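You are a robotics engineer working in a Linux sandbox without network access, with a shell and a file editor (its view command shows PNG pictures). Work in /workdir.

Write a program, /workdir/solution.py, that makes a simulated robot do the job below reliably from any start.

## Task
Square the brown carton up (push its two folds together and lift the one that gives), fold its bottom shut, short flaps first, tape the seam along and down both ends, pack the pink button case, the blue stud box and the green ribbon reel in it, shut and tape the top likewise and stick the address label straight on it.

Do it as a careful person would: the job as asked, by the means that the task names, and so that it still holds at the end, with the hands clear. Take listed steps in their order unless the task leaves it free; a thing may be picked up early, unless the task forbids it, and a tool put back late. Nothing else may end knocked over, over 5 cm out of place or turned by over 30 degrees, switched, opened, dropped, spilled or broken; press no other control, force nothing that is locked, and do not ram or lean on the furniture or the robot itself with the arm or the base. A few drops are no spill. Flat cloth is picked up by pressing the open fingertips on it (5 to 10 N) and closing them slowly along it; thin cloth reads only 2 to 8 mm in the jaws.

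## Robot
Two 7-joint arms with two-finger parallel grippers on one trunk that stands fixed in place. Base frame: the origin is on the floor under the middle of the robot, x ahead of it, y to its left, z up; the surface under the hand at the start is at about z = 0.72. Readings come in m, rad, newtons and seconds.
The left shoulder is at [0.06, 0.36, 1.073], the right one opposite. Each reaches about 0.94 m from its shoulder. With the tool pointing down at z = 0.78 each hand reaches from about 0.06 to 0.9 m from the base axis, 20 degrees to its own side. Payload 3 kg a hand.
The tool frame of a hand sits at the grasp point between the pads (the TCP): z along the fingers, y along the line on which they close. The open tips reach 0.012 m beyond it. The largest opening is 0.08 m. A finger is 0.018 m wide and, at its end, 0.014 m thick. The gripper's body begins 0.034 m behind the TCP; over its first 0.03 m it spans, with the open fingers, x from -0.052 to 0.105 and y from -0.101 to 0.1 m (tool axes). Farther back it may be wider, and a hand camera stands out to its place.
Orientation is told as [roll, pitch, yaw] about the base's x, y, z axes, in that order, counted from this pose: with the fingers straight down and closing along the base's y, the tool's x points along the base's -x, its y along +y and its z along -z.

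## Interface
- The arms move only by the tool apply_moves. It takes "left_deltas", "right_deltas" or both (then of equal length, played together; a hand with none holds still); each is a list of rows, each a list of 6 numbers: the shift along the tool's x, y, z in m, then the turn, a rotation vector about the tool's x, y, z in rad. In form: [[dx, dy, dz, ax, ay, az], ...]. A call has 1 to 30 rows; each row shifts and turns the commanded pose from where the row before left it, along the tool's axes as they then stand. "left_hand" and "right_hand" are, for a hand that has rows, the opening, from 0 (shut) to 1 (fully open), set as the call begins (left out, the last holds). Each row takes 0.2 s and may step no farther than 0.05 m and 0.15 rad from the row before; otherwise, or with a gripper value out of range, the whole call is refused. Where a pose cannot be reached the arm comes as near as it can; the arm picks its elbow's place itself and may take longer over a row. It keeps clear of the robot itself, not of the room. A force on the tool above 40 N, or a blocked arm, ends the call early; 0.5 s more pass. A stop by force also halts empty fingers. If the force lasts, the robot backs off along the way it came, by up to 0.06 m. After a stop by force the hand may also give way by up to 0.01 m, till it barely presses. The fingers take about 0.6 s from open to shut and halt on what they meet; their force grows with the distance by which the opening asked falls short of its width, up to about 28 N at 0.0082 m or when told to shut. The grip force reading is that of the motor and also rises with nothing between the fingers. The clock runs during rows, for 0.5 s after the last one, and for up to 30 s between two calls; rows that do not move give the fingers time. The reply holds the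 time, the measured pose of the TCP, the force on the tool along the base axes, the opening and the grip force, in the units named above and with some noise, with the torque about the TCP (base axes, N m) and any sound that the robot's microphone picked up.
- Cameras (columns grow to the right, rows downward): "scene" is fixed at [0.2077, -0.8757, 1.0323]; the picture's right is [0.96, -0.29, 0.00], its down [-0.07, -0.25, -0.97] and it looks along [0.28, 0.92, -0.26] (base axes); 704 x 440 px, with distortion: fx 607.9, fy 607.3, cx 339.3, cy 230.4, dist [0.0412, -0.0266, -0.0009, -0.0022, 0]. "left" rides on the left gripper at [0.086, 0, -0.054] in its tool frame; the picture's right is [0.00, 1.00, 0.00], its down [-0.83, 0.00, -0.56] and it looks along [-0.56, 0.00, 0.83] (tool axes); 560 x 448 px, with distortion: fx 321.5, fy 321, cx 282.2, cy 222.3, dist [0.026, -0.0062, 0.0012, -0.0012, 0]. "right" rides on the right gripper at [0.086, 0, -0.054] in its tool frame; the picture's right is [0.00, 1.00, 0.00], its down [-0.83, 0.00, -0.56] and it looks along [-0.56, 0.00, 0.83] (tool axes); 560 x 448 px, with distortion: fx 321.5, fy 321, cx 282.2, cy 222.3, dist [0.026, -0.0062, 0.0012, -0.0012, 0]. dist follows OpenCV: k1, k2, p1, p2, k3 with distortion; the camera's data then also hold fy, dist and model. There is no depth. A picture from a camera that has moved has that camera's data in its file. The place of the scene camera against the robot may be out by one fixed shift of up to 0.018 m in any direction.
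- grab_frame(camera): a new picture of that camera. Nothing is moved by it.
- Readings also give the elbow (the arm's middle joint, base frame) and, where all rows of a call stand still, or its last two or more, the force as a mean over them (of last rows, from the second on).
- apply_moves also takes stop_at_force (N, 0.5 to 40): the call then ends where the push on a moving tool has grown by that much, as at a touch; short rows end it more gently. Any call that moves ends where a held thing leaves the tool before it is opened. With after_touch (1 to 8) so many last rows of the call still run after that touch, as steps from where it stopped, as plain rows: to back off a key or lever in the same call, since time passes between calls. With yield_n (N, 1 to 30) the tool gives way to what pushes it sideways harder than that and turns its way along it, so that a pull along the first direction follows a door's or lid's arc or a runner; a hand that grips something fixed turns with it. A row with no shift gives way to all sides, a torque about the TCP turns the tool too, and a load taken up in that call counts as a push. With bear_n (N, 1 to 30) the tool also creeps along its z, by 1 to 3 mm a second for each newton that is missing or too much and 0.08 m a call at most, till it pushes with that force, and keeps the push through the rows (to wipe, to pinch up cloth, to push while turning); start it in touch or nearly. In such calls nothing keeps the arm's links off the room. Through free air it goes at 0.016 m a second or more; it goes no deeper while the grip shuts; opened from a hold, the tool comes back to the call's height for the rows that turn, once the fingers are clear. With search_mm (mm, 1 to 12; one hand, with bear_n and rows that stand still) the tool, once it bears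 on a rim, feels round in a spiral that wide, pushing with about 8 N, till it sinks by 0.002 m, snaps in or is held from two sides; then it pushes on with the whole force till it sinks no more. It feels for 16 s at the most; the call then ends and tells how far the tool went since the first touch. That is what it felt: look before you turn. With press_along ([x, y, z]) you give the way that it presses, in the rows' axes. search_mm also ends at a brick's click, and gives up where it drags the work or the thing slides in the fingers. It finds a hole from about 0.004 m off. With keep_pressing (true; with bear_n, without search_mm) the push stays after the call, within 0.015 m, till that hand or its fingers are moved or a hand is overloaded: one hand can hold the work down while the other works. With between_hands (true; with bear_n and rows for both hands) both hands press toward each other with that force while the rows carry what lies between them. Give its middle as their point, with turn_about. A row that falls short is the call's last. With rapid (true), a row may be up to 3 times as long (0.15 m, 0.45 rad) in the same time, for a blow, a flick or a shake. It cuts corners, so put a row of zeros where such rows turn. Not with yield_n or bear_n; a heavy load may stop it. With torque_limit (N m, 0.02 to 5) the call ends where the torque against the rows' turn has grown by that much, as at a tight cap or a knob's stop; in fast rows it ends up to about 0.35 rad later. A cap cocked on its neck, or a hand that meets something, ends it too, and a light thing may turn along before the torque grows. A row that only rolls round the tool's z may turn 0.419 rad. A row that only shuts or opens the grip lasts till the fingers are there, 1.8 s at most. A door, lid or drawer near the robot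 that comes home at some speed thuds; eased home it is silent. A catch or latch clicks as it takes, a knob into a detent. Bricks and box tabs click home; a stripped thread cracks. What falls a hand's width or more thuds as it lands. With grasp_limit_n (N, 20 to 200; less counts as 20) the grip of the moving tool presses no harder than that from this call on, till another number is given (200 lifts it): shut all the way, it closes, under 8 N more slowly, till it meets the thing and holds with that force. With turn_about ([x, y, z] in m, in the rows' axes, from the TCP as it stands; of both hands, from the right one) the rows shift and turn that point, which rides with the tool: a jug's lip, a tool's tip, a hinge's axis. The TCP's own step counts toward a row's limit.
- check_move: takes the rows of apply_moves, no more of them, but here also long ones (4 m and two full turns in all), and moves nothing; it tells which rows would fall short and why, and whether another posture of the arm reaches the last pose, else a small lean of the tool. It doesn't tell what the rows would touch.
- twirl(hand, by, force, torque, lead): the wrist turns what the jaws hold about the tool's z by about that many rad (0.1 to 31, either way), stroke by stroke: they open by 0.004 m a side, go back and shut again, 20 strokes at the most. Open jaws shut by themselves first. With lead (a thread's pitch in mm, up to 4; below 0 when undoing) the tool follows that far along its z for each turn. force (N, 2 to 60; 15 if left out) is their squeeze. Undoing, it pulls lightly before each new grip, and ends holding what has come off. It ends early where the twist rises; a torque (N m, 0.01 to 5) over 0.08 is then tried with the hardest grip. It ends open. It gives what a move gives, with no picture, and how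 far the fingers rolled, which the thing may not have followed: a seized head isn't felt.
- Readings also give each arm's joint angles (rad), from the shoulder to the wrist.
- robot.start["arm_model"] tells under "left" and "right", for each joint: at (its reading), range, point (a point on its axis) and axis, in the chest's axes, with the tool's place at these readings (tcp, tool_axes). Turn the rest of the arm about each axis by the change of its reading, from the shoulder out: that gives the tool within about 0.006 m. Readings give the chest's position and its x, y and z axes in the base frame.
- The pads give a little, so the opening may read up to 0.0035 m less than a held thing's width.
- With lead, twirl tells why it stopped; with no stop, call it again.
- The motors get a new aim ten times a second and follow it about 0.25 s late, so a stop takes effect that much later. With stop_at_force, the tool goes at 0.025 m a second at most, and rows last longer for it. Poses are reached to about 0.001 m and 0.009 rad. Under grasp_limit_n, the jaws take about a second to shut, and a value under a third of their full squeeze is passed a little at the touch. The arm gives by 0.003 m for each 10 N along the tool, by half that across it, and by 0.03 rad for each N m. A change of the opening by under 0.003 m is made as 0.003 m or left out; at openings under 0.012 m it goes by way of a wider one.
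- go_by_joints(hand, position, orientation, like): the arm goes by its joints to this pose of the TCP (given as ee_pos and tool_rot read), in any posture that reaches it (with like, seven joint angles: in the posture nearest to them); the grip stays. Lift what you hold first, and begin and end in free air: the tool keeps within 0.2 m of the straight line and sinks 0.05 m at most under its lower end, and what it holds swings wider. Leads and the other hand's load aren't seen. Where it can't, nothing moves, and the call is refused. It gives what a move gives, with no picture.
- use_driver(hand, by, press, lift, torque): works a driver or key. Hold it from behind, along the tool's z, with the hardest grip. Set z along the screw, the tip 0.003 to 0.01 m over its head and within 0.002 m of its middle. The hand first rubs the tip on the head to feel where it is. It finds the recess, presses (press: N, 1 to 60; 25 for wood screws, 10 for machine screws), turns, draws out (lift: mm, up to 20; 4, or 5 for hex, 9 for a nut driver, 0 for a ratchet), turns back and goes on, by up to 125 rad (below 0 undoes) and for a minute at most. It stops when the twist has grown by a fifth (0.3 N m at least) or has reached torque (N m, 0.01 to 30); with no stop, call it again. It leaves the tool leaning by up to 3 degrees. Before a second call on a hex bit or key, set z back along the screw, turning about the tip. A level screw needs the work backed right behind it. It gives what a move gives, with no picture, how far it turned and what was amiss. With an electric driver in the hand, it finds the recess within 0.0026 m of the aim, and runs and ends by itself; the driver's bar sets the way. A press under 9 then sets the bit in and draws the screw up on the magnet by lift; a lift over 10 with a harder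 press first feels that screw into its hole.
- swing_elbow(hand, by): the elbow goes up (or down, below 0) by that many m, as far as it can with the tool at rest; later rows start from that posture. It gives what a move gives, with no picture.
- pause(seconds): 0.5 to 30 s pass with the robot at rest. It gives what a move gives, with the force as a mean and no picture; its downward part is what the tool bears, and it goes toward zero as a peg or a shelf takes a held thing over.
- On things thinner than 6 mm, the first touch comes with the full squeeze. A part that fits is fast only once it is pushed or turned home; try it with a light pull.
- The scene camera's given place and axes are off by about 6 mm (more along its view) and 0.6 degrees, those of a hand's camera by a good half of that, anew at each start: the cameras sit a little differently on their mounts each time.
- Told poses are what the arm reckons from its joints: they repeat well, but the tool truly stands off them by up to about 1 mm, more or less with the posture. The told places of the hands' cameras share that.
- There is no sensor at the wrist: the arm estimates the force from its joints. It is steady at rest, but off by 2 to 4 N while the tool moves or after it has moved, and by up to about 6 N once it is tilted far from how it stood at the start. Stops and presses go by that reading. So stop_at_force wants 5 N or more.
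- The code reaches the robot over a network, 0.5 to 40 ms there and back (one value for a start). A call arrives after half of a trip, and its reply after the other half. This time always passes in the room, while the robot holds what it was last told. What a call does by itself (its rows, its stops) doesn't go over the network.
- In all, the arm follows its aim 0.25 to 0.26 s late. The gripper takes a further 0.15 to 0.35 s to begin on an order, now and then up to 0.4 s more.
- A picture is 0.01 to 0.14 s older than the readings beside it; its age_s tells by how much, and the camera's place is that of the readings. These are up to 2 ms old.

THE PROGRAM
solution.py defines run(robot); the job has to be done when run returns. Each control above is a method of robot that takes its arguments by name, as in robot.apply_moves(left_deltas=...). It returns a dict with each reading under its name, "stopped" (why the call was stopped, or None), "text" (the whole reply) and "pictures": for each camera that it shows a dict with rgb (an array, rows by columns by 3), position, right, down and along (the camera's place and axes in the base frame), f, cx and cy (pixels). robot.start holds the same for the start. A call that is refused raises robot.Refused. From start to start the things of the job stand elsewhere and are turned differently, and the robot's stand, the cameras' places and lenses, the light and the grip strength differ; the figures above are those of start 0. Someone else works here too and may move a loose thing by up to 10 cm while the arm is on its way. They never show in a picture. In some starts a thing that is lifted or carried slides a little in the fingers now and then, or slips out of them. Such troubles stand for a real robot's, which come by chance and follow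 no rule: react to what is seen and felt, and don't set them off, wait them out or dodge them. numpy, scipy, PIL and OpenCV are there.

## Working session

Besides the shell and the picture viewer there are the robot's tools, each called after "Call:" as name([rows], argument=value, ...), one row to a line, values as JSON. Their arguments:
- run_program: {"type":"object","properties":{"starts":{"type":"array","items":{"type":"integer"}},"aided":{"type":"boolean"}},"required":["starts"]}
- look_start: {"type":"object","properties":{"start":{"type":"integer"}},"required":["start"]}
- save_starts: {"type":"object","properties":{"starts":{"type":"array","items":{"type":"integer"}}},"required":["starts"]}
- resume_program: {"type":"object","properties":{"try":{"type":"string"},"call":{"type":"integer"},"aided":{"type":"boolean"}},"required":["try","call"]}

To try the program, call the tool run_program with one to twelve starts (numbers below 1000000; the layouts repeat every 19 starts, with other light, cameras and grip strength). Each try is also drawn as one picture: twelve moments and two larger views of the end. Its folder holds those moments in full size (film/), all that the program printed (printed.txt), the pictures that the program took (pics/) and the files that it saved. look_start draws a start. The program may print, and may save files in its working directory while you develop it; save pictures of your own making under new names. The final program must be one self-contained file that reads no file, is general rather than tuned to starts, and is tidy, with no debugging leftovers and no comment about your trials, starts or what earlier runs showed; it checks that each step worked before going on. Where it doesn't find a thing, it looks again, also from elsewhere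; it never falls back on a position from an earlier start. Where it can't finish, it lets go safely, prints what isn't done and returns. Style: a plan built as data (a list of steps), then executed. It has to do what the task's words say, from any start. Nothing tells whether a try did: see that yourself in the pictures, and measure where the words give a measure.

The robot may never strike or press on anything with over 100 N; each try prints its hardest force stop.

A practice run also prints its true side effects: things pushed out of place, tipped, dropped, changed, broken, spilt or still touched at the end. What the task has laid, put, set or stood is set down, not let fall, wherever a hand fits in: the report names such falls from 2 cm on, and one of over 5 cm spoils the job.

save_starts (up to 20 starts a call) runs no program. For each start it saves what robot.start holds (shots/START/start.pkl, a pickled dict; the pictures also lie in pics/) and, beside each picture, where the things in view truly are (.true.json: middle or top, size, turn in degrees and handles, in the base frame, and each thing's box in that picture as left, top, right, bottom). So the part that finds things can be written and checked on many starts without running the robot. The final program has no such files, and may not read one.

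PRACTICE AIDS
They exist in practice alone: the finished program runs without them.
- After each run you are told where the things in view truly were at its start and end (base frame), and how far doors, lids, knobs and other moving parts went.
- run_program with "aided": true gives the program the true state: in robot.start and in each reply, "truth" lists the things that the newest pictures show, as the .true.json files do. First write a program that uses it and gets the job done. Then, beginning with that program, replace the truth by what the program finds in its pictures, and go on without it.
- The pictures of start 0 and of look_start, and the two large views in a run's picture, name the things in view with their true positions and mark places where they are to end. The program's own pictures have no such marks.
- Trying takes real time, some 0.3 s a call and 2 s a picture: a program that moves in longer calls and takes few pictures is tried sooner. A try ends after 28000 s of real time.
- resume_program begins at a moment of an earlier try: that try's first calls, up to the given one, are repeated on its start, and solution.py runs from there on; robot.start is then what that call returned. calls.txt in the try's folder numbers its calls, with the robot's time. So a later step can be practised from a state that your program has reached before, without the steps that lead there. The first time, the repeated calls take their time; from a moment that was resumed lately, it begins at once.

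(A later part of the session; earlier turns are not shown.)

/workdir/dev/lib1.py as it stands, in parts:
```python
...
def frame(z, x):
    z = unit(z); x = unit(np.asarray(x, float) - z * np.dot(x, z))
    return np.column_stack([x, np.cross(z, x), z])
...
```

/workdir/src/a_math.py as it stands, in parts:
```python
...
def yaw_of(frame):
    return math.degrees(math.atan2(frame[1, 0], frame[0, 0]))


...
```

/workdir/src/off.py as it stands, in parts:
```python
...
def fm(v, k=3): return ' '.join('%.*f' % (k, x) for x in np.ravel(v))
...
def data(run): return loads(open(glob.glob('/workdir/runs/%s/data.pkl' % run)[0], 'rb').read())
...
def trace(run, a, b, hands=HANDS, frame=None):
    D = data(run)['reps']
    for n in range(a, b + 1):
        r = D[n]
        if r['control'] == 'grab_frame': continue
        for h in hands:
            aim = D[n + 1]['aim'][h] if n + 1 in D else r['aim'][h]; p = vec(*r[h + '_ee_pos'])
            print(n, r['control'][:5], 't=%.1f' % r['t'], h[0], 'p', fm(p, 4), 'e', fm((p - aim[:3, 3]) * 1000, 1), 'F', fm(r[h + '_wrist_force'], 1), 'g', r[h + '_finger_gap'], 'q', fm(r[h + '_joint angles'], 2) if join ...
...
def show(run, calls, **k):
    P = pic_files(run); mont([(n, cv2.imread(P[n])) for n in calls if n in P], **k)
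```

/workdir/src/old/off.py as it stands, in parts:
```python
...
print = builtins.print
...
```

```bash
cd /workdir/src; cat k_job.py
```

```text
# ---------------------------------------------------------------- the steps of the job

Sight = namedtuple("Sight", "obstacle boxes middle distance views")
BOTH_SIDES = [{"left": (tilt, -left), "right": (tilt, right)}
              for tilt, left, right in ((28, 70, 70), (28, 50, 90), (28, 90, 50), (35, 60, 60), (35, 100, 100), (20, 90, 90))]


def from_above(*hands):
    return [{hand: (tilt, -SIDE[hand] * heading)} for tilt in (12, 25) for heading in (0, 45, 90, -45, 135) for hand in hands]


SIGHTS = {
    "flat carton": Sight("carton", flat_boxes, lambda frame: carry(frame, (0, -0.07, 0)), 0.38, BOTH_SIDES),
    "squared carton": Sight("carton", tube_boxes, lambda frame: carry(frame, (0, 0, 0.09)), 0.36, BOTH_SIDES),
    "lying carton": Sight("carton", lambda frame: tube_boxes(frame, 0.085), lambda frame: carry(frame, (0, 0, 0.09)), 0.36, BOTH_SIDES),
    "carton": Sight("carton", standing_boxes, lambda carton: carry(carton.frame, (0, 0, carton.rim)), 0.33, BOTH_SIDES),
    "tape gun": Sight("gun", gun_boxes, lambda frame: carry(frame, (-0.12, 0.04, 0)), 0.33, from_above("right")),
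    "label": Sight("feeder", feeder_boxes, lambda frame: frame[:3, 3], 0.24, from_above("left")),
    **{name: Sight(name, lambda frame, name=name: goods_boxes(name, frame), lambda frame: frame[:3, 3], 0.27, from_above(*HANDS))
       for name in GOODS}}


def frame_of(state):
    return state.frame if isinstance(state, Standing) else state


class Job:
    def __init__(self, robot):
        self.rig = Rig(robot)
        self.eyes = Eyes(self.rig)
        self.where = {}
        self.places = self.swept = self.grip = self.spin = self.gun_rest = self.label_target = None
        self.packed = {}

    def note(self, name, state):
        self.where[name] = state
        self.rig.obstacles[SIGHTS[name].obstacle] = SIGHTS[name].boxes(state)

    def locate(self, name, expected=None, keep=()):
        """Looks where a thing should be, and from other sides if it isn't made out there."""
        if expected is not None:
            self.note(name, expected)
        sight, pictures = SIGHTS[name], []
        views = [{hand: angles for hand, angles in view.items() if hand not in keep} for view in sight.views]
        for attempt, factor in enumerate((1, 1.3, 1.15)):
            motions = look_motions(sight.middle(self.where[name]), sight.distance * factor, views[attempt:])
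            motion = self.rig.perform(motions, keep=keep, least=0.01)
            pictures += [self.rig.picture(hand) for hand in paths_of(motion.legs)]
            state = self.eyes.find(name, pictures, self.where[name])
            if state is not None:
                self.note(name, state)
                return state
        raise Trouble(f"the {name} is not to be seen")

    def approach(self, name, motions):
        """Plays the first leg of a motion toward a thing and looks from there; if it is not as thought, begins anew."""
        for _ in range(4):
            motion = self.rig.prepare(motions(self.where[name]))
            self.rig.play(motion.legs[:1])
            pictures = [self.rig.picture(hand) for hand in paths_of(motion.legs)]
            if self.eyes.confirms(name, pictures, self.where[name]):
                return motion._replace(legs=motion.legs[1:])
            self.rig.play([Leg(motion.legs[0].poses[::-1])])
            self.locate(name)
        raise Trouble(f"the {name} doesn't stay in its place")

    def act(self, name, motions):
        motion = self.approach(name, motions)
        self.rig.play(motion.legs)
        return motion

    def survey(self):
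        for name, state in self.eyes.survey().items():
            self.note(name, state)
        self.places, self.swept = Planner(self.rig).places(*(self.where[name] for name in ("flat carton", "tape gun", "label")))

    def neighbours(self, name):
        return {key: boxes for key, boxes in self.rig.obstacles.items() if key != name and key in (*GOODS, "carton")}

    def access(self, name):
        return Planner(self.rig).access(name, self.where[name], self.places.work, self.neighbours(name))

    def shifts(self, name, start, end):
        """The ways to bring one of the goods to another place: carried just over what lies between, or slid."""
        way = surface_points(sweep_boxes(lambda frame: goods_boxes(name, frame), start, end, 15), 0.01)
        around = self.rig.boxes((name, "table"))
        needed = min(0.012, box_gap(surface_points(goods_boxes(name, start), 0.01), around) - 0.002)
        free = [lift for lift in (0, 0.025, 0.05, 0.1) if box_gap(way + (0, 0, lift, 0), around) > needed]
        if free:
            yield from transfer_motions(name, start, end, max(free[0], 0.025))
        if 0 in free:
            yield from slide_motions(name, start, end)

    def relocate(self, name, swept):
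        """Brings one of the goods to the nearest place where it is clear of the swept room; tells whether there was one."""
        spots = Planner(self.rig).free_spots(name, self.where[name], self.places.work, swept, self.neighbours(name))
        for spot in itertools.islice(spots, 14):
            if self.rig.choose(self.shifts(name, self.where[name], spot), enough=0.012)[0] > 0.006:
                self.act(name, lambda frame: self.shifts(name, frame, spot))
                self.note(name, spot)
                return True
        return False

    def make_room(self):
        """Moves those of the goods that are in the way or hard to get at, in an order in which that can be done."""
        for _ in range(3 * len(GOODS)):
            blocking = [name for name in GOODS if box_gap(self.swept, self.rig.obstacles[name]) < 0.01]
            hemmed = [name for name in GOODS if self.access(name) < 0.008]
            moves = [(name, self.swept) for name in GOODS if name in blocking + hemmed]
            moves += [(name, self.swept[:1]) for name in blocking if name in hemmed]
            if not any(self.relocate(*move) for move in moves):
                break
        require(not blocking, "there is no other place for them")

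    def drag(self):
        for _ in range(3):
            if apart(self.locate("flat carton"), self.places.flat) < 0.008:
                return
            self.act("flat carton", lambda frame: drag_motions(frame, self.places.flat))
            self.note("flat carton", self.places.flat)

    def square(self):
        rig = self.rig
        legs = self.approach("flat carton", square_motions).legs
        flat, over = self.where["flat carton"], len(legs) - 1 - len(OVER_THE_TOP)
        rig.play(legs[:3])
        require((rig.force("left") - rig.force("right")) @ flat[:3, 1] > 5, "the fold has slipped from the fingers")
        rig.play(legs[3:over])
        relief = 0.0
        for angle, leg in zip(OVER_THE_TOP, legs[over:]):
            outward = flat[:3, :3] @ vec(0, -cos(angle), sin(angle))
            relief += np.clip(0.7 * (rig.give("right") @ outward - 0.0045), -0.002, 0.005)
            rig.play([leg._replace(poses=[{"right": shift(*relief * outward) @ leg.poses[0]["right"]}])])
        rig.wait(6)
        rig.play(legs[-1:])
        self.locate("squared carton", self.where["flat carton"] @ SQUARED)

    def stand(self):
        self.act("squared carton", lambda frame: stand_motions(frame, self.places.work))
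        self.locate("carton", Standing(self.places.work, BOTTOM_UP, 0, 0))

    def tuck(self):
        self.act("carton", tuck_motions)
        carton = self.locate("carton", self.where["carton"]._replace(short=90))
        require(np.min(carton.short) > 60, "a short flap stands up")

    def close(self):
        self.act("carton", close_motions)
        carton = self.locate("carton", self.where["carton"]._replace(long=50))
        require(np.min(carton.long) > 35, "a long flap stands up")

    def spread(self):
        self.act("carton", spread_motions)
        carton = self.locate("carton", self.where["carton"]._replace(long=SPREAD))
        require(np.max(carton.long) < -35, "a long flap stands in the way")

    def take_gun(self):
        rig = self.rig
        self.locate("tape gun")
        self.act("tape gun", lambda frame: gun_motions(frame, GUN_GRIP, 0))
        require(abs(rig.gap("right") - HANDLE_WIDTH) < 0.004, "the tape gun is not in the hand")
        del rig.obstacles["gun"]
        self.grip = self.eyes.gun_grip([rig.picture("right")], GUN_GRIP)
        rig.load["right"] = held(GUN_BALLS, self.grip)

    def tape(self):
        rig = self.rig
        carton = self.where["carton"]._replace(short=90, long=90)
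        rig.perform(tape_start_motions(carton, self.grip))
        self.note("carton", carton)
        rig.park("left")
        rig.play([Leg(roller_poses(carton, self.grip, ALONG), 0.004)])
        legs = rig.prepare(tape_end_motions(carton, self.grip), keep=("right",)).legs
        first, last = len(legs) - 3 - len(CUT), len(legs) - 3
        rig.play(legs[:first])
        rig.sounds.clear()
        for leg in legs[first:last]:
            if "snap" not in rig.sounds:
                rig.play([leg])
        rig.play(legs[last:])
        require("snap" in rig.sounds, "the tape is not cut")

    def return_gun(self):
        self.rig.perform(gun_motions(self.where["tape gun"], self.grip, 0.05))
        self.rig.load["right"] = NOTHING
        self.note("tape gun", self.where["tape gun"])
        self.locate("carton")

    def shift_to(self, spot):
        self.act("carton", lambda carton: turn_motions(carton, getattr(self.places, spot)))
        self.locate("carton", self.where["carton"]._replace(frame=getattr(self.places, spot)))

    def lay(self):
        self.act("carton", lambda carton: lay_motions(carton.frame, self.places.flip))
        self.locate("lying carton", self.places.flip)

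    def set_upright(self):
        self.act("lying carton", lambda frame: raise_motions(frame, self.places.work))
        self.locate("carton", Standing(self.places.work, UPRIGHT, 0, 0))

    def pack(self, name):
        hand, grip = self.act(name, lambda frame: pick_motions(name, frame)).note
        require(abs(self.rig.gap(hand) - 2 * GOODS[name][1]) < 0.005, f"the {name} is not in the hand")
        del self.rig.obstacles[name]
        self.rig.load[hand] = held(goods_balls(name), grip)
        ends = [end for end in (1, -1) if name == REEL or end not in self.packed.values()]
        self.packed[name] = self.rig.perform(pack_motions(name, self.where["carton"], ends, hand, grip)).note
        self.rig.load[hand] = NOTHING
        self.locate("carton")

    def peel(self):
        self.locate("label")
        self.spin = self.act("label", peel_motions).note
        self.rig.load["left"] = LABEL_BALLS
        self.rig.picture("left")

    def stick(self):
        self.label_target = self.rig.perform(stick_motions(self.where["carton"], self.spin)).note
        self.rig.load["left"] = NOTHING
        self.locate("carton")

    def press(self):
        self.rig.perform(press_motions(self.label_target))
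        self.locate("carton")

    def clear_hands(self):
        self.rig.park(*HANDS)


# ---------------------------------------------------------------- the plan and its execution

Step = namedtuple("Step", "title action arguments", defaults=((),))


def sealing(side):
    return [Step(f"fold the short {side} flaps in", Job.tuck), Step(f"fold the long {side} flaps down", Job.close),
            Step("take the tape gun", Job.take_gun), Step(f"tape the {side}", Job.tape), Step("put the tape gun back", Job.return_gun)]


PLAN = [
    Step("look the table over", Job.survey),
    Step("move the goods out of the way", Job.make_room),
    Step("slide the flat carton to where there is room", Job.drag),
    Step("square the carton up", Job.square),
    Step("stand it bottom up", Job.stand),
    *sealing("bottom"),
    Step("set the carton straight", Job.shift_to, ("flip",)),
    Step("lay it on its side", Job.lay),
    Step("stand it upright", Job.set_upright),
    Step("spread the long top flaps", Job.spread),
    *(Step(f"pack the {name}", Job.pack, (name,)) for name in GOODS),
    *sealing("top"),
    Step("peel the label off", Job.peel),
    Step("lay the label on the carton", Job.stick),
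    Step("press the label down", Job.press),
    Step("take the hands away", Job.clear_hands)]


def execute(job, plan):
    for index, step in enumerate(plan):
        try:
            step.action(job, *step.arguments)
        except Trouble as trouble:
            print(f"Could not {step.title}: {trouble}")
            return


def run(robot):
    execute(Job(robot), PLAN)
```

```bash
cd /workdir/src; cat x_aided.py y_log.py mk.sh lg.sh off.py
```

```text
# ======================= aided eyes
def t_frame(t, z, a=0): return place(*t['centre'][:2], z, t['yaw'] + a)
def nearest_turn(frame, guess, period):
    k = round(((yaw_of(guess) - yaw_of(frame) + 180) % 360 - 180) / period); return frame @ turn(Z, k * period)
def t_walls(T):
    pts = {}
    for w in ('front', 'back', 'left', 'right'):
        t = T.get('brown carton' if w == 'front' else 'brown carton %s wall' % w)
        if t: pts[w] = vec(*t['centre'])
    return pts
def t_standing(T, guess):
    pts = []
    for w, p in t_walls(T).items(): pts.append((w, p[:2]))
    for n, t in T.items():
        if n.startswith('brown') and n.endswith('flap'): pts.append((n.split()[2], vec(*t['pivot'][:2])))
    if len({w for w, _ in pts}) < 2: return None
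    best = None
    for s in (1, -1):
        loc = np.array([dict(front=(0.0717, 0), back=(-0.0717, 0), left=(0, s * 0.1067), right=(0, -s * 0.1067))[w] for w, _ in pts]); P = np.array([p for _, p in pts])
        a, b = (loc - loc.mean(0)) @ (1, 1j), (P - P.mean(0)) @ (1, 1j); r = (b * a.conj()).sum(); r /= abs(r)
        c = P.mean(0) @ (1, 1j) - r * (loc.mean(0) @ (1, 1j)); e = np.abs(b - r * a).max()
        if best is None or e < best[0]: best = (e, place(c.real, c.imag, TABLE, math.degrees(np.angle(r))))
    frame = nearest_turn(best[1], guess.frame, 180); ang = flap_angles(guess)
    for n, t in T.items():
        if n.startswith('brown') and n.endswith(('top' if guess.rim == UPRIGHT else 'bottom') + ' flap'):
            p = carry(np.linalg.inv(frame), t['pivot']); ang[round(math.degrees(math.atan2(p[1], p[0])) / 90) * 90 % 360] = t['now']
    return Standing(frame, guess.rim, vec(ang[90], ang[270]), vec(ang[0], ang[180]))
def t_state(name, T, guess):
    if name == 'carton': return t_standing(T, guess)
    key = {'tape gun': 'red tape gun', 'label': 'address label'}.get(name, 'brown carton' if 'carton' in name else name)
    if key not in T: return None
    t = T[key]
    if name == 'tape gun': return t_frame(t, 0.749) @ shift(0.1415, -0.0505)
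    if name == 'label': return t_frame(t, 0.795, 90)
    if name in GOODS: return nearest_turn(t_frame(t, TABLE + GOODS[name][2]), np.eye(4) if guess is None else guess, 1 if name == REEL else 180)
    f = t_frame(t, TABLE, 90)
    if name == 'flat carton': return f
    f = nearest_turn(f, guess, 180)
    if name == 'squared carton':
        back = T.get('brown carton back wall')
        if back is None or back['centre'][2] < TABLE + 0.12: return None
        return f
    return f @ shift(-0.0346) if t['tilt'] % 180 < 10 or t['tilt'] > 170 else None
class Eyes:
    def __init__(self, rig): self.rig = rig
    def survey(self):
        rig = self.rig
        views = {"left": [((0.47, 0.08, TABLE), 0.46, 12, 0), ((0.52, 0.0, TABLE), 0.42, 25, -85), ((0.72, -0.15, 0.8), 0.45, 50, -35)],
                 "right": [((0.47, -0.42, TABLE), 0.46, 12, 0), ((0.52, -0.2, TABLE), 0.42, 25, 85), ((0.72, -0.25, 0.8), 0.45, 50, 15)]}
        rig.obstacles['unknown'] = [Box(shift(0.7, 0, 0.6), vec(0.5, 1.2, 0.25)), Box(shift(0.94, -0.5, 0.8), vec(0.2, 0.7, 0.2))]; T = {}
        for hand in views:
            for target, distance, tilt, heading in views[hand]:
                rig.perform(look_motions(target, distance, [{hand: (tilt, heading)}])); T.update(rig.picture(hand)['truth'])
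        del rig.obstacles['unknown']; T = min(pickle.load(open('/workdir/src/truth19.pkl', 'rb')).values(), key=lambda t: np.abs(vec(*t['address label']['centre']) - T['address label']['centre']).sum()) | T; L = T['leaflet']['centre']; Dev.L = L
        rig.obstacles['table'] = [Box(shift(L[0] - 0.2, L[1] - 0.6, 0.62), vec(0.29, 1.01, 0.1))]
        rig.obstacles['leaflet'] = [Box(shift(L[0], L[1], 0.853) @ turn(Y, 36) @ shift(0.02), vec(0.022, 0.21, 0.165))]
        rig.obstacles['clutter'] = [Box(shift(L[0] + x, L[1] + y, 0.72), vec(0.022, 0.022, 0.11)) for x, y in ((-0.161, -0.408), (-0.241, -0.45), (-0.161, -0.493))]
        return {n: t_state(n, T, None) for n in ('flat carton', 'tape gun', 'label', *GOODS)}
    def find(self, name, pictures, guess):
        T = {}
        for p in pictures: T.update(p['truth'])
        s = t_state(name, T, guess); Dev.looks.append(('find', name, [p['n'] for p in pictures], guess, s))
        if s is not None:
            d = np.linalg.inv(frame_of(guess)) @ frame_of(s)
            print('   see', Dev.n, name, 'off', fm(d[:2, 3] * 1000, 0), '%.1f' % yaw_of(d), (fm(s.short, 0) + ' / ' + fm(s.long, 0)) if name == 'carton' else '', [t['now'] for n, t in T.items() if n.endswith('wall')] if 'carton' in name else '')
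        return s
    def confirms(self, name, pictures, guess):
        T = {}
        for p in pictures: T.update(p['truth'])
        s = t_state(name, T, guess); Dev.looks.append(('confirm', name, [p['n'] for p in pictures], guess, s))
        if s is None: print('   confirm: unseen', name); return True
        if apart(frame_of(s), frame_of(guess)) > 0.006: print('   MOVED', Dev.n, name, fm(difference(frame_of(guess), frame_of(s)))); return False
        return True
    def gun_grip(self, pictures, guess):
        t = pictures[0]['truth']['red tape gun']; g = np.linalg.inv(t_frame(t, t['centre'][2]) @ shift(0.1415, -0.0505)) @ self.rig.measured('right')
        print('   grip', Dev.n, fm(difference(guess, g), 4), t['tilt']); Dev.looks.append(('grip', 'tape gun', [p['n'] for p in pictures], guess, g))
        return guess


# ======================= development harness
import pickle, glob, re, time, builtins, traceback, io
np.set_printoptions(precision=4, suppress=True, linewidth=160)
_LOG = open("log.txt", "w")
def print(*a):
    _LOG.write(" ".join(str(x) for x in a) + "\n"); _LOG.flush()
def fm(v, k=3): return ' '.join('%.*f' % (k, x) for x in np.ravel(v))
class Dev:
    n = 0; loud = False; reps = {}; looks = []; truths = {}; last = {}; L = None; spent = {}
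_call, _move, _prepare, _travel, _picture = Rig.call, Rig.move, Rig.prepare, Rig.travel, Rig.picture
def call(self, control, **a):
    t0 = time.time()
    try: rep = _call(self, control, **a); Dev.spent[control] = Dev.spent.get(control, 0) + time.time() - t0
    except Trouble as e: print('   REFUSED', Dev.n, str(e)[18:70], a.get('hand'), a.get('like') and fm(a['like'], 2)); raise
    Dev.n += 1
    Dev.reps[Dev.n] = {k: v for k, v in self.reading.items() if k not in ('pictures', 'arm_model', 'text', 'truth')} | dict(control=control, aim=dict(self.aim))
    if control == 'grab_frame':
        T = {t['name']: t for t in rep.get('truth', []) or []}; Dev.truths[Dev.n] = T
        for p in rep['pictures'].values(): p['truth'] = T; p['n'] = Dev.n
        for n, t in T.items():
            if 'centre' in t and 'now' not in t:
                o = Dev.last.get(n)
                if o and np.abs(vec(*t['centre']) - o['centre']).max() > 0.004 and ('carton' not in n) and n != 'rubber pad' and not any(len(l) for l in self.load.values()): print('   (%d %s %s %s -> %s %s t%s)' % (Dev.n, n, fm(o['centre']), o['yaw'], fm(t['centre']), t['yaw'], t['tilt']))
                Dev.last[n] = t
    extra = [l for l in rep['text'].split('\n') if l and 'so far' not in l and not re.match(r'(t|left_|right_|chest|left joints|right joints|truth)[^:]*: [-\[\d]', l) and not l.startswith(('stopped', 'taken', 'heard'))]
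    if rep.get('stopped') and 'stop_at_force' not in a: print('   STOP', Dev.n, rep['stopped'][:200])
    if control != 'grab_frame' and extra: print('   TEXT', Dev.n, [l[:150] for l in extra])
    heard = [s for s in str(rep.get('heard', '')).replace(' ', '').split(',') if s and s != 'rip']
    if heard: print('   heard', Dev.n, heard)
    return rep
def move(self, paths, *a, **k):
    r = _move(self, paths, *a, **k)
    for h in paths:
        e = (self.measured(h) - self.aim[h])[:3, 3] * 1000
        if Dev.loud or np.linalg.norm(e) > 9 or np.linalg.norm(self.force(h)) > 25:
            print(f"   [{Dev.n}] {h[0]} p={fm(self.measured(h)[:3,3])} e={fm(e,1)} F={fm(self.force(h),1)} g={self.gap(h)}" + (f" q={fm(self.joints(h),2)}" if joint_margin(self.joints(h)) < 0.1 else ''))
    if Dev.loud and PEEK and k.get('step', a[1] if len(a) > 1 else 1) < 0.015:
        T = self.picture(PEEK)['truth']; w = [t['now'] if 'back' not in n else 180 - t['now'] for n, t in T.items() if n.endswith('wall')]; c = T.get('brown carton')
        print('      wall', w[:1], c and (fm(c['centre']), c['yaw'], c['tilt']), [fm(t['centre']) for n, t in T.items() if n.endswith('back wall')])
    return r
_choose = Rig.choose
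def choose(self, *a, **k):
    r = _choose(self, *a, **k); Dev.room = r[0]; return r
def prepare(self, *a, **k):
    try: return _prepare(self, *a, **k)
    finally:
        if Dev.room < 0.012 or Dev.loud: print('   room', Dev.n, '%.0f' % (1000 * Dev.room))
def travel(self, hand, route):
    _travel(self, hand, route); d = np.abs(self.joints(hand) - route[-1]).max()
    if d > 0.2: print('   travel', Dev.n, hand, len(route), 'off %.2f' % d)
Rig.call, Rig.move, Rig.prepare, Rig.travel, Rig.choose = call, move, prepare, travel, choose
class _P(pickle.Pickler):
    def persistent_id(self, o):
        if isinstance(o, tuple) and hasattr(o, '_fields'): return (type(o).__name__, tuple(o))
        if isinstance(o, Rig): return ('rig', ())
class _U(pickle.Unpickler):
    def persistent_load(self, i): return Dev.rig if i[0] == 'rig' else globals()[i[0]](*i[1])
def dumps(o): f = io.BytesIO(); _P(f).dump(o); return f.getvalue()
def loads(b): return _U(io.BytesIO(b)).load()
def snapshot(job, index):
    return dumps(dict(index=index, job={k: v for k, v in vars(job).items() if k not in ('rig', 'eyes')}, eyes={k: v for k, v in vars(job.eyes).items() if k != 'rig'},
                      rig={k: getattr(job.rig, k) for k in ('aim', 'load', 'obstacles')}))
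def run(robot):
    job = Job(robot); Dev.rig = job.rig; states = {}; first = 0; t0 = time.time()
    if RESUME:
        here = robot.start['t']
        for f in sorted(glob.glob('/workdir/runs/%s*/states.pkl' % RESUME)):
            old = pickle.load(open(f, 'rb'))
            for n, (t, b) in old.items():
                if abs(t - here) < 0.3 and np.abs(loads(b)['rig']['aim']['left'][:3, 3] - robot.start['left_ee_pos']).max() < 0.02:
                    s = loads(b); first = s['index']; Dev.n = n; vars(job).update(s['job']); vars(job.eyes).update(s['eyes']); vars(job.rig).update(s['rig']); states = {k: v for k, v in old.items() if k < n}
        print('resumed', Dev.n, first)
    def logged(index, step):
        def action(job, *a):
            print('== %d @%d t=%.0f (%.0fs) %s' % (index, Dev.n, job.rig.reading['t'], time.time() - t0, step.title))
            if Dev.step != index: states[Dev.n] = (job.rig.reading['t'], snapshot(job, index)); pickle.dump(states, open('states.pkl', 'wb'))
            Dev.step = index; Dev.loud = index in LOUD
            if index >= STOP: raise SystemExit
            r = step.action(job, *a)
            if index == 0: print('   places', ' | '.join('%s %.0f' % (fm(f[:2, 3]), yaw_of(f)) for f in job.places))
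            if SCENE: job.rig.picture('scene')
            return r
        return step._replace(action=action)
    Dev.step = None
    try: execute(job, [logged(i, s) for i, s in enumerate(PLAN)][first:])
    except SystemExit: pass
    except Exception: print(traceback.format_exc())
    finally:
        print('== end @%d t=%.0f (%.0fs) cpu %.0f' % (Dev.n, job.rig.reading['t'], time.time() - t0, time.process_time()), {k: round(v) for k, v in Dev.spent.items()})
        open('data.pkl', 'wb').write(dumps(dict(reps=Dev.reps, looks=Dev.looks, truths=Dev.truths)))
# mk.sh aided|real [RESUME='082' LOUD=(3,) STOP=9 SCENE=1]
cd /workdir/src; mode=$1; shift
{ cat [a-w]_*.py; [ $mode = aided ] && cat x_aided.py; echo; echo "RESUME=None; LOUD=(); STOP=99; SCENE=0; PEEK=None"; for a in "$@"; do echo "$a"; done; cat y_log.py; } > ../solution.py; python3 -m py_compile ../solution.py
# lg.sh [run no] [start]: logs of the last (or given) run
cd /workdir/runs; n=${1:-$(ls | tail -1 | cut -c1-3)}
for d in ${n}_start${2:-*}; do echo "--- $d"; cut -c1-${W:-200} $d/log.txt; done
"""offline helpers: exec(open('/workdir/src/off.py').read())"""
import os, sys, builtins, pickle, glob, time
os.makedirs('/tmp/off', exist_ok=True); os.chdir('/tmp/off')
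for f in sorted(glob.glob('/workdir/src/[a-w]_*.py')): exec(compile(open(f).read(), f, 'exec'))
np.set_printoptions(precision=4, suppress=True, linewidth=160)
def fm(v, k=3): return ' '.join('%.*f' % (k, x) for x in np.ravel(v))
class Fake:
    class Refused(Exception): pass
    def __init__(s, start): s.start = start
def rig_at(run, n):
    d = glob.glob('/workdir/runs/%s*' % run)[0]
    return Rig(Fake(pickle.load(open(d + '/reps.pkl', 'rb'))[n]))
TRUTH = pickle.load(open('/workdir/src/truth19.pkl', 'rb'))
def truth_room(rig, L):
    rig.obstacles['table'] = [Box(shift(L[0] - 0.2, L[1] - 0.6, 0.62), vec(0.29, 1.01, 0.1))]
    rig.obstacles['leaflet'] = [Box(shift(L[0], L[1], 0.853) @ turn(Y, 36) @ shift(0.02), vec(0.022, 0.21, 0.165))]
    rig.obstacles['clutter'] = [Box(shift(L[0] + x, L[1] + y, 0.72), vec(0.022, 0.022, 0.11)) for x, y in ((-0.161, -0.408), (-0.241, -0.45), (-0.161, -0.493))]
def true_frames(T):
    F = lambda n, z, a=0: place(*T[n]['centre'][:2], z, T[n]['yaw'] + a)
    out = {n: F(n, 0.72 + h[2]) for n, h in GOODS.items() if n in T}
    if 'red tape gun' in T: out['gun'] = F('red tape gun', 0.749) @ shift(0.1415, -0.0505)
    if 'address label' in T: out['label'] = F('address label', 0.795, 90)
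    if 'brown carton' in T: out['flat'] = F('brown carton', 0.72, 90)
    return out
def fake_rig(st):
    rig = rig_at('078', 520); T = TRUTH[st]
    for h in HANDS: rig.reading[h + '_joint angles'] = list(REST); rig.aim[h] = tool_pose(h, REST); rig.reading[h + '_finger_gap'] = 0.08
    rig.L = T['leaflet']['centre']; truth_room(rig, rig.L); rig.F = true_frames(T)
    rig.obstacles['gun'] = gun_boxes(rig.F['gun']); rig.obstacles['feeder'] = feeder_boxes(rig.F['label'])
    return rig
def explain(rig, motion, keep=()):
    if motion is None: return 'unreachable'
    room, goals = rig.rate(motion, keep); work = motion.work; paths = paths_of(motion.legs)
    if goals is None: return 'unreachable'
    steps = subdivide({h: p[0] for h, p in paths.items()}, paths, 0.03, 0.14); out = []; B = {}
    for h in paths:
        on = subdivide({h: paths[h][-1]}, {h: motion.onward.get(h, paths[h][-1:])}, 0.03, 0.14)[h]
        q = follow(h, goals.get(h, rig.joints(h)), steps[h] + on)[0]; b = rig.balls(h, q, rig.widest(h, motion)); n = len(b); B[h] = b[:len(steps[h]) + 1]
        for name, boxes in rig.obstacles.items():
            hi = WRIST_BALLS if name in work else ARM_BALLS + len(HAND_BALLS) if (name == 'table' and work) else b.shape[1]
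            g = box_gap(b[:, BASE_BALLS:hi, None], boxes); k = np.unravel_index(g.argmin(), g.shape); out.append((g.min(), '%s:%s b%d @%d%%' % (h[0], name, k[1] + BASE_BALLS, 100 * k[0] / n)))
        g = own_gap(b); out.append((g.min(), '%s:own @%d%%' % (h[0], 100 * g.argmin() / n)))
        mg = joint_margin(q).min(); sw = np.abs(np.diff(q, axis=0)).max(); extra = locals().get('extra', '') + (' [%s m%.2f s%.1f]' % (h[0], mg, sw) if mg < 0.1 or sw > 0.5 else '')
    if len(paths) == 2: g = ball_gap(B['left'], B['right']) - ARMS_APART; out.append((g.min(), 'arms @%d%%' % (100 * g.argmin() / len(g))))
    return '; '.join('%d %s' % (1000 * g, t) for g, t in sorted(out)[:2]) + extra
def ev(rig, boxes, motions, gun=False, **k):
    rig.obstacles['carton'] = boxes; g = rig.obstacles['gun']
    if gun: rig.load['right'] = held(GUN_BALLS, GUN_GRIP); del rig.obstacles['gun']; rig.reading['right_finger_gap'] = 0.022
    r, q, m = rig.choose(motions, **k); rig.last = (m, explain(rig, m) if getattr(rig, 'loud', 0) else '')
    rig.load['right'] = NOTHING; rig.obstacles['gun'] = g; rig.reading['right_finger_gap'] = 0.08
    return r
def sv(rig, c, f, *a, **k): return ev(rig, standing_boxes(c), f(c, *a), **k)
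def grid(title, xs, ys, fs):
    print(title, '  cols y =', fm(ys, 2))
    for x in xs: print('  x=%.2f ' % x + ' | '.join(' '.join(('%3d' % max(-99, 1000 * r) if r > -0.9 else '  .') for r in (f(x, y) for y in ys)) for f in fs), flush=True)
class _U(pickle.Unpickler):
    def persistent_load(self, i): return None if i[0] == 'rig' else globals()[i[0]](*i[1])
import io
def loads(b): return _U(io.BytesIO(b)).load()
def data(run): return loads(open(glob.glob('/workdir/runs/%s/data.pkl' % run)[0], 'rb').read())
def job_at(run, n):
    s = loads(pickle.load(open(glob.glob('/workdir/runs/%s/states.pkl' % run)[0], 'rb'))[n][1])
    job = Job.__new__(Job); job.rig = Rig(Fake(data(run)['reps'][n])); vars(job).update(s['job']); vars(job.rig).update(s['rig']); return job
def trace(run, a, b, hands=HANDS, frame=None):
    D = data(run)['reps']
    for n in range(a, b + 1):
        r = D[n]
        if r['control'] == 'grab_frame': continue
        for h in hands:
            aim = D[n + 1]['aim'][h] if n + 1 in D else r['aim'][h]; p = vec(*r[h + '_ee_pos'])
            print(n, r['control'][:5], 't=%.1f' % r['t'], h[0], 'p', fm(p, 4), 'e', fm((p - aim[:3, 3]) * 1000, 1), 'F', fm(r[h + '_wrist_force'], 1), 'g', r[h + '_finger_gap'], 'q', fm(r[h + '_joint angles'], 2) if joint_margin(vec(*r[h + '_joint angles'])) < 0.15 else '')
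def pic_files(run):
    """call number -> picture file"""
    d = glob.glob('/workdir/runs/%s' % run)[0]; D = data(run)['reps']
    calls = [n for n in sorted(D) if D[n]['control'] == 'grab_frame']
    files = sorted((f for f in glob.glob(d + '/pics/*.png') if not os.path.basename(f).startswith('000')), key=lambda f: int(os.path.basename(f).split('_')[0]))
    return dict(zip(calls[::-1], files[::-1]))
def mont(items, cols=3, scale=0.7, out='/tmp/m.png'):
    ims = []
    for it in items:
        label, im = it if isinstance(it, tuple) else (os.path.basename(it), cv2.imread(it))
        im = cv2.resize(im, None, fx=scale, fy=scale, interpolation=cv2.INTER_AREA if scale < 1 else cv2.INTER_CUBIC); cv2.putText(im, str(label), (4, 14), 0, 0.5, (0, 255, 255), 1); ims.append(im)
    h, w = max(i.shape[0] for i in ims), max(i.shape[1] for i in ims); M = np.zeros((h * math.ceil(len(ims) / cols), w * cols, 3), np.uint8)
    for k, im in enumerate(ims): M[k // cols * h:k // cols * h + im.shape[0], k % cols * w:k % cols * w + im.shape[1]] = im
    cv2.imwrite(out, M)
def show(run, calls, **k):
    P = pic_files(run); mont([(n, cv2.imread(P[n])) for n in calls if n in P], **k)
```

```bash
cd /workdir; cat > /tmp/a.py <<'E'
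exec(open('/workdir/src/off.py').read())
show('085_start1',[228,229,237,238,248,249])
trace('085_start1',236,247)
D=data('085_start1')
for n in (228,229,237,238,248,249):
    t=D['truths'].get(n,{}).get('brown carton')
    print(n,t and (t['centre'],t['yaw'],t.get('tilt')))
E
python3 /tmp/a.py; W=150 bash src/lg.sh 085 1 | tail -60
```

```text
236 apply t=420.1 l p 0.4709 0.0030 0.8613 e -0.3 0.3 0.4 F -0.1 0.2 2.3 g 0.0598 q 
236 apply t=420.1 r p 0.3745 -0.2818 0.8602 e -0.6 -0.1 -0.7 F -0.5 -0.4 -0.4 g 0.0598 q 
239 apply t=423.1 l p 0.4637 -0.0240 0.8600 e 3.2 5.1 -0.9 F 4.0 11.6 2.5 g 0.0598 q 
239 apply t=423.1 r p 0.3841 -0.2531 0.8606 e -1.7 -3.1 -0.3 F -4.0 -12.4 -0.4 g 0.0598 q 
240 apply t=425.8 l p 0.4651 -0.0174 0.8644 e 0.6 4.5 -0.5 F 0.1 12.7 2.0 g 0.0598 q 
240 apply t=425.8 r p 0.4644 -0.2594 0.8648 e -0.1 -4.3 -0.1 F -0.6 -13.5 0.4 g 0.0598 q 
241 apply t=427.4 l p 0.4645 -0.0084 0.8601 e 0.0 0.0 -0.8 F -0.2 -0.5 1.1 g 0.0598 q 
241 apply t=427.4 r p 0.4645 -0.2680 0.8609 e 0.0 0.6 -0.0 F -0.7 0.3 0.4 g 0.0598 q 
242 apply t=429.3 l p 0.4645 0.0138 0.9610 e 0.0 0.2 0.1 F 0.7 0.0 1.8 g 0.0598 q 
242 apply t=429.3 r p 0.4638 -0.2905 0.9606 e -0.7 0.1 -0.3 F -0.8 -0.2 -1.0 g 0.0598 q 
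243 go_by t=431.8 l p 0.4644 0.0139 0.9609 e -0.1 0.3 -0.0 F 0.3 0.0 1.8 g 0.0598 q 
243 go_by t=431.8 r p 0.3524 -0.2457 0.9810 e -0.3 -0.3 -0.5 F -1.6 1.9 1.0 g 0.0598 q 
244 go_by t=433.9 l p 0.4645 0.0138 0.9609 e 0.0 0.2 -0.0 F -0.2 -0.6 1.5 g 0.0598 q 
244 go_by t=433.9 r p 0.4069 -0.2264 1.1053 e -0.1 0.4 0.1 F -0.8 0.2 -1.3 g 0.0598 q 
245 go_by t=435.8 l p 0.4259 -0.0228 1.0400 e 0.7 -0.0 0.5 F 0.1 0.3 0.8 g 0.0598 q 
245 go_by t=435.8 r p 0.4069 -0.2265 1.1052 e -0.1 0.3 0.0 F -0.3 -0.3 -0.4 g 0.0598 q 
246 go_by t=437.7 l p 0.4066 -0.0502 1.1055 e -0.4 0.0 0.3 F 0.5 -0.7 -0.2 g 0.0598 q 
246 go_by t=437.7 r p 0.4068 -0.2265 1.1052 e -0.2 0.3 0.0 F -0.6 -0.8 0.5 g 0.0598 q 
247 apply t=439.3 l p 0.4069 -0.0501 1.1055 e -0.1 0.1 0.3 F 0.5 -0.6 -0.1 g 0.0799 q 
247 apply t=439.3 r p 0.4069 -0.2264 1.1052 e -0.1 0.4 0.0 F -0.6 -1.0 0.4 g 0.0799 q 
228 ([0.349, -0.114, 0.839], -108.0, 90)
229 ([0.349, -0.114, 0.839], -108.0, 90)
237 ([0.349, -0.114, 0.839], -108.0, 90)
238 ([0.349, -0.114, 0.839], -108.0, 90)
248 ([0.345, -0.138, 0.839], -89.0, 90)
249 ([0.345, -0.138, 0.839], -89.0, 90)
      wall [103.8] ('0.421 -0.108 0.722', -87.0, 0) ['0.420 -0.075 0.862']
   [79] l p=0.413 0.072 0.743 e=0.5 0.1 0.6 F=-0.6 0.1 0.5 g=0.0479
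      wall [104.5] ('0.421 -0.108 0.722', -87.0, 0) ['0.419 -0.073 0.861']
   [81] l p=0.408 0.139 0.949 e=-0.7 -1.1 -0.7 F=-0.5 0.6 0.0 g=0.0479
   [82] r p=0.425 -0.175 0.865 e=0.1 1.1 2.6 F=-0.1 0.9 6.5 g=0.0479
      wall [110.7] ('0.421 -0.108 0.722', -87.0, 0) ['0.419 -0.058 0.856']
   [84] r p=0.425 -0.159 0.859 e=0.1 1.2 3.1 F=-2.2 2.1 5.7 g=0.0479
      wall [117.7] ('0.421 -0.108 0.722', -87.0, 0) ['0.418 -0.043 0.849']
   [86] r p=0.423 -0.145 0.849 e=-0.2 1.0 1.7 F=-1.1 1.0 2.9 g=0.0479
      wall [125.5] ('0.421 -0.108 0.722', -87.0, 0) ['0.417 -0.027 0.839']
   [88] r p=0.423 -0.133 0.838 e=-0.2 -0.1 0.9 F=-0.7 -0.3 -0.5 g=0.0479
      wall [131.9] ('0.421 -0.107 0.722', -87.0, 0) ['0.416 -0.014 0.830']
   [90] r p=0.423 -0.126 0.832 e=0.5 -2.2 5.4 F=-2.3 -5.6 14.2 g=0.0479
      wall [135.0] ('0.421 -0.105 0.722', -87.0, 0) ['0.416 -0.006 0.824']
   [93] r p=0.425 -0.175 0.979 e=-0.2 -0.2 1.0 F=-0.1 -0.1 -0.4 g=0.0479
      wall [91.4] ('0.420 -0.082 0.722', -87.0, 0) ['0.419 -0.079 0.865']
   room 98 72
   [99] l p=0.362 0.002 1.053 e=0.4 -0.1 0.5 F=-0.9 -0.6 -0.8 g=0.0799
   [99] r p=0.362 -0.204 1.053 e=-0.1 0.3 -0.1 F=-0.5 -0.3 0.8 g=0.0799
   see 101 squared carton off -0 19 0.0  [88.6, 91.4, 91.4]
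== 4 @101 t=145 (216s) stand it bottom up
   see 124 carton off 1 0 0.2 2 2 / 0 0 [89.2, 89.2, 90.8]
== 5 @124 t=188 (302s) fold the short bottom flaps in
   see 139 carton off 0 0 0.2 98 97 / 0 0 [89.4, 89.4, 90.6]
== 6 @139 t=218 (355s) fold the long bottom flaps down
   see 163 carton off -1 -0 -0.5 97 97 / 53 53 [89.5, 89.5, 90.5]
== 7 @163 t=267 (408s) take the tape gun
   see 168 tape gun off 0 0 0.0  
   (176 red tape gun 0.504 -0.430 0.749 3.0 -> 0.503 -0.430 0.949 3.0 t0)
   grip 176 -0.0007 -0.0003 0.0003 -0.0000 0.0070 0.0034 0
== 8 @176 t=288 (446s) tape the bottom
   REFUSED 179 go_by_joints: it found no way there; nothing moved right 0.19 -0.73 -0.44 2.05 -0.13 1.47 0.85
   heard 209 ['snap']
== 9 @212 t=378 (622s) put the tape gun back
   see 229 carton off -1 0 0.3 97 97 / 91 91 [89.2, 89.2, 90.8]
== 10 @229 t=407 (660s) set the carton straight
   see 249 carton off -41 0 0.6 97 97 / 91 91 [89.2, 89.2, 90.8]
== 11 @249 t=439 (695s) lay it on its side
   see 268 lying carton off 0 -0 0.0  [89.2, 89.2, 90.8]
== 12 @268 t=476 (737s) stand it upright
   see 291 carton off 1 -7 0.3 0 -0 / -0 1 [89.2, 90.8, 89.2]
== 13 @291 t=515 (786s) spread the long top flaps
   see 308 carton off 0 0 0.3 0 -0 / -58 -59 [89.2, 90.8, 89.2]
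== 14 @308 t=546 (823s) pack the pink button case
   (330 pink button case 0.371 0.165 0.735 65.0 -> 0.436 -0.091 0.744 -109.0 t2)
   see 331 carton off 0 1 -0.0 0 -0 / -58 -59 [89.2, 90.8, 89.2]
== 15 @331 t=586 (884s) pack the blue stud box
   (351 blue stud box 0.483 0.107 0.736 115.0 -> 0.403 -0.192 0.744 71.0 t1)
   see 352 carton off 0 -1 -0.1 0 -0 / -58 -59 [89.2, 90.8, 89.2]
== 16 @352 t=624 (943s) pack the green ribbon reel
   (375 green ribbon reel 0.624 -0.082 0.734 -102.0 -> 0.423 -0.132 0.773 90.0 t2)
   see 376 carton off 0 -0 -0.0 0 -0 / -58 -59 [89.2, 90.8, 89.2]
== 17 @376 t=665 (1007s) fold the short top flaps in
   (381 red tape gun 0.503 -0.430 0.949 3.0 -> 0.504 -0.430 0.749 3.0 t0)
   [383] l p=0.457 -0.026 0.816 e=-1.3 -6.2 17.2 F=-11.0 -2.5 32.2 g=0.0799 q=-2.01 -0.48 2.80 2.20 0.41 0.50 0.13
   see 390 carton off 0 -0 0.1 67 84 / -58 -59 [89.2, 90.8, 89.2]
== 18 @390 t=696 (1054s) fold the long top flaps down
   STOP 400 stopped in row 13 (left hand): the force on the tool passed its limit at 62 N (the readings are from after the stop); the commanded pose i
Could not fold the long top flaps down: stopped in row 13 (left hand): the force on the tool passed its limit at 62 N (the readings are from after the
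== end @400 t=712 (1079s) cpu 23 {'go_by_joints': 408, 'apply_moves': 486, 'grab_frame': 85, 'pause': 75}
```

View /tmp/m.png

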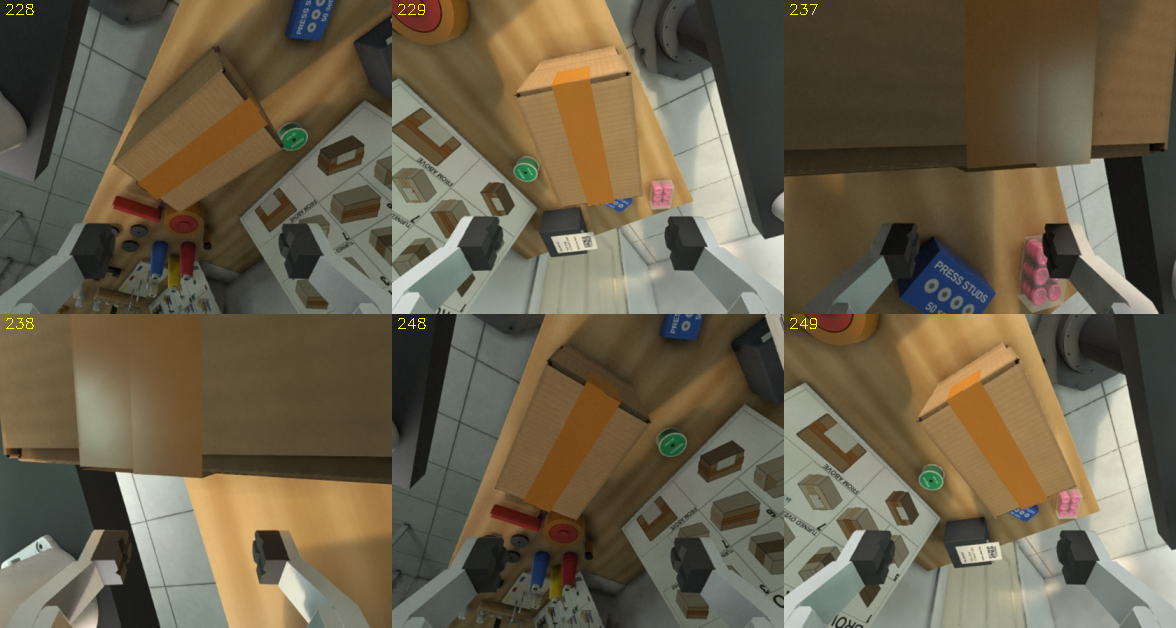

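```bash
cd /workdir; cat > /tmp/a.py <<'E'
exec(open('/workdir/src/off.py').read())
for run in ('085_start1','085_start9','085_start16'):
    D=data(run)
    L=[l for l in D['looks'] if l[1]=='carton']
    for l in L:
        if l[4] is not None and l[2][0]<300: print(run,l[0],l[2],fm(l[3].frame[:2,3]),'%.1f'%yaw_of(l[3].frame),'->',fm(l[4].frame[:2,3]),'%.1f'%yaw_of(l[4].frame))
E
python3 /tmp/a.py; grep -h "== 1[01]\|places" runs/085_start*/log.txt; sed -n 225,250p runs/085_start1/calls.txt | cut -c1-250
```

```text
085_start1 find [123, 124] 0.418 -0.139 -18.9 -> 0.419 -0.138 -18.7
085_start1 confirm [129, 130] 0.419 -0.138 -18.7 -> 0.419 -0.139 -18.7
085_start1 find [138, 139] 0.419 -0.138 -18.7 -> 0.419 -0.138 -18.5
085_start1 confirm [149, 150] 0.419 -0.138 -18.5 -> 0.419 -0.138 -18.5
085_start1 find [162, 163] 0.419 -0.138 -18.5 -> 0.418 -0.138 -19.0
085_start1 find [228, 229] 0.418 -0.138 -19.0 -> 0.417 -0.137 -18.7
085_start1 confirm [237, 238] 0.417 -0.137 -18.7 -> 0.417 -0.138 -18.7
085_start1 find [248, 249] 0.458 -0.139 0.0 -> 0.417 -0.138 0.6
085_start1 confirm [256, 257] 0.417 -0.138 0.6 -> 0.417 -0.138 0.6
085_start1 find [290, 291] 0.418 -0.139 -18.9 -> 0.416 -0.145 -18.6
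085_start1 confirm [297, 298] 0.416 -0.145 -18.6 -> 0.417 -0.145 -18.5
085_start9 find [123, 124] 0.465 -0.187 -24.5 -> 0.466 -0.186 -24.9
085_start9 confirm [129, 130] 0.466 -0.186 -24.9 -> 0.465 -0.186 -24.9
085_start9 find [138, 139] 0.466 -0.186 -24.9 -> 0.465 -0.185 -24.5
085_start9 confirm [145, 146] 0.465 -0.185 -24.5 -> 0.465 -0.185 -24.5
085_start9 find [158, 159] 0.465 -0.185 -24.5 -> 0.466 -0.186 -25.3
085_start9 find [222, 223] 0.466 -0.186 -25.3 -> 0.464 -0.185 -24.6
085_start9 confirm [231, 232] 0.464 -0.185 -24.6 -> 0.464 -0.185 -24.7
085_start9 find [242, 243] 0.505 -0.187 0.0 -> 0.446 -0.187 1.5
085_start9 confirm [251, 252] 0.446 -0.187 1.5 -> 0.446 -0.187 1.6
085_start9 find [288, 289] 0.465 -0.187 -24.5 -> 0.462 -0.195 -23.5
085_start9 confirm [294, 295] 0.462 -0.195 -23.5 -> 0.463 -0.195 -23.4
085_start16 find [115, 116] 0.400 -0.155 -16.0 -> 0.401 -0.154 -16.0
085_start16 confirm [120, 121] 0.401 -0.154 -16.0 -> 0.401 -0.154 -16.0
085_start16 find [129, 130] 0.401 -0.154 -16.0 -> 0.400 -0.154 -15.7
085_start16 confirm [140, 141] 0.400 -0.154 -15.7 -> 0.400 -0.154 -15.7
085_start16 find [153, 154] 0.400 -0.154 -15.7 -> 0.404 -0.155 -16.0
085_start16 find [218, 219] 0.404 -0.155 -16.0 -> 0.401 -0.155 -15.2
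085_start16 confirm [227, 228] 0.401 -0.155 -15.2 -> 0.401 -0.155 -15.3
085_start16 find [239, 240] 0.440 -0.155 0.0 -> 0.398 -0.154 0.9
085_start16 confirm [248, 249] 0.398 -0.154 0.9 -> 0.398 -0.154 1.0
085_start16 find [285, 286] 0.400 -0.155 -16.0 -> 0.396 -0.163 -15.6
085_start16 confirm [292, 293] 0.396 -0.163 -15.6 -> 0.396 -0.163 -15.6
   places 0.418 -0.054 3 | 0.418 -0.139 -19 | 0.458 -0.139 0
== 10 @229 t=407 (660s) set the carton straight
== 11 @249 t=439 (695s) lay it on its side
   places 0.375 -0.070 3 | 0.400 -0.155 -16 | 0.440 -0.155 0
== 10 @219 t=391 (646s) set the carton straight
== 11 @240 t=426 (685s) lay it on its side
   places 0.418 -0.047 3 | 0.418 -0.157 -19 | 0.458 -0.157 0
   places 0.453 -0.102 3 | 0.465 -0.187 -24 | 0.505 -0.187 0
== 10 @223 t=383 (625s) set the carton straight
== 11 @243 t=414 (659s) lay it on its side
225 403.6 s go_by_joints
226 405.3 s go_by_joints
227 406.8 s apply_moves
228 406.8 s grab_frame
229 406.8 s grab_frame
230 409.2 s go_by_joints
231 411.1 s go_by_joints
232 412.8 s go_by_joints
233 414.5 s go_by_joints
234 416.1 s go_by_joints
235 417.8 s go_by_joints
236 420.1 s apply_moves
237 420.1 s grab_frame
238 420.1 s grab_frame
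239 423.1 s apply_moves
240 425.8 s apply_moves
241 427.4 s apply_moves
242 429.3 s apply_moves
243 431.8 s go_by_joints
244 433.9 s go_by_joints
245 435.8 s go_by_joints
246 437.7 s go_by_joints
247 439.3 s apply_moves
248 439.3 s grab_frame
249 439.3 s grab_frame
250 441.4 s go_by_joints
```

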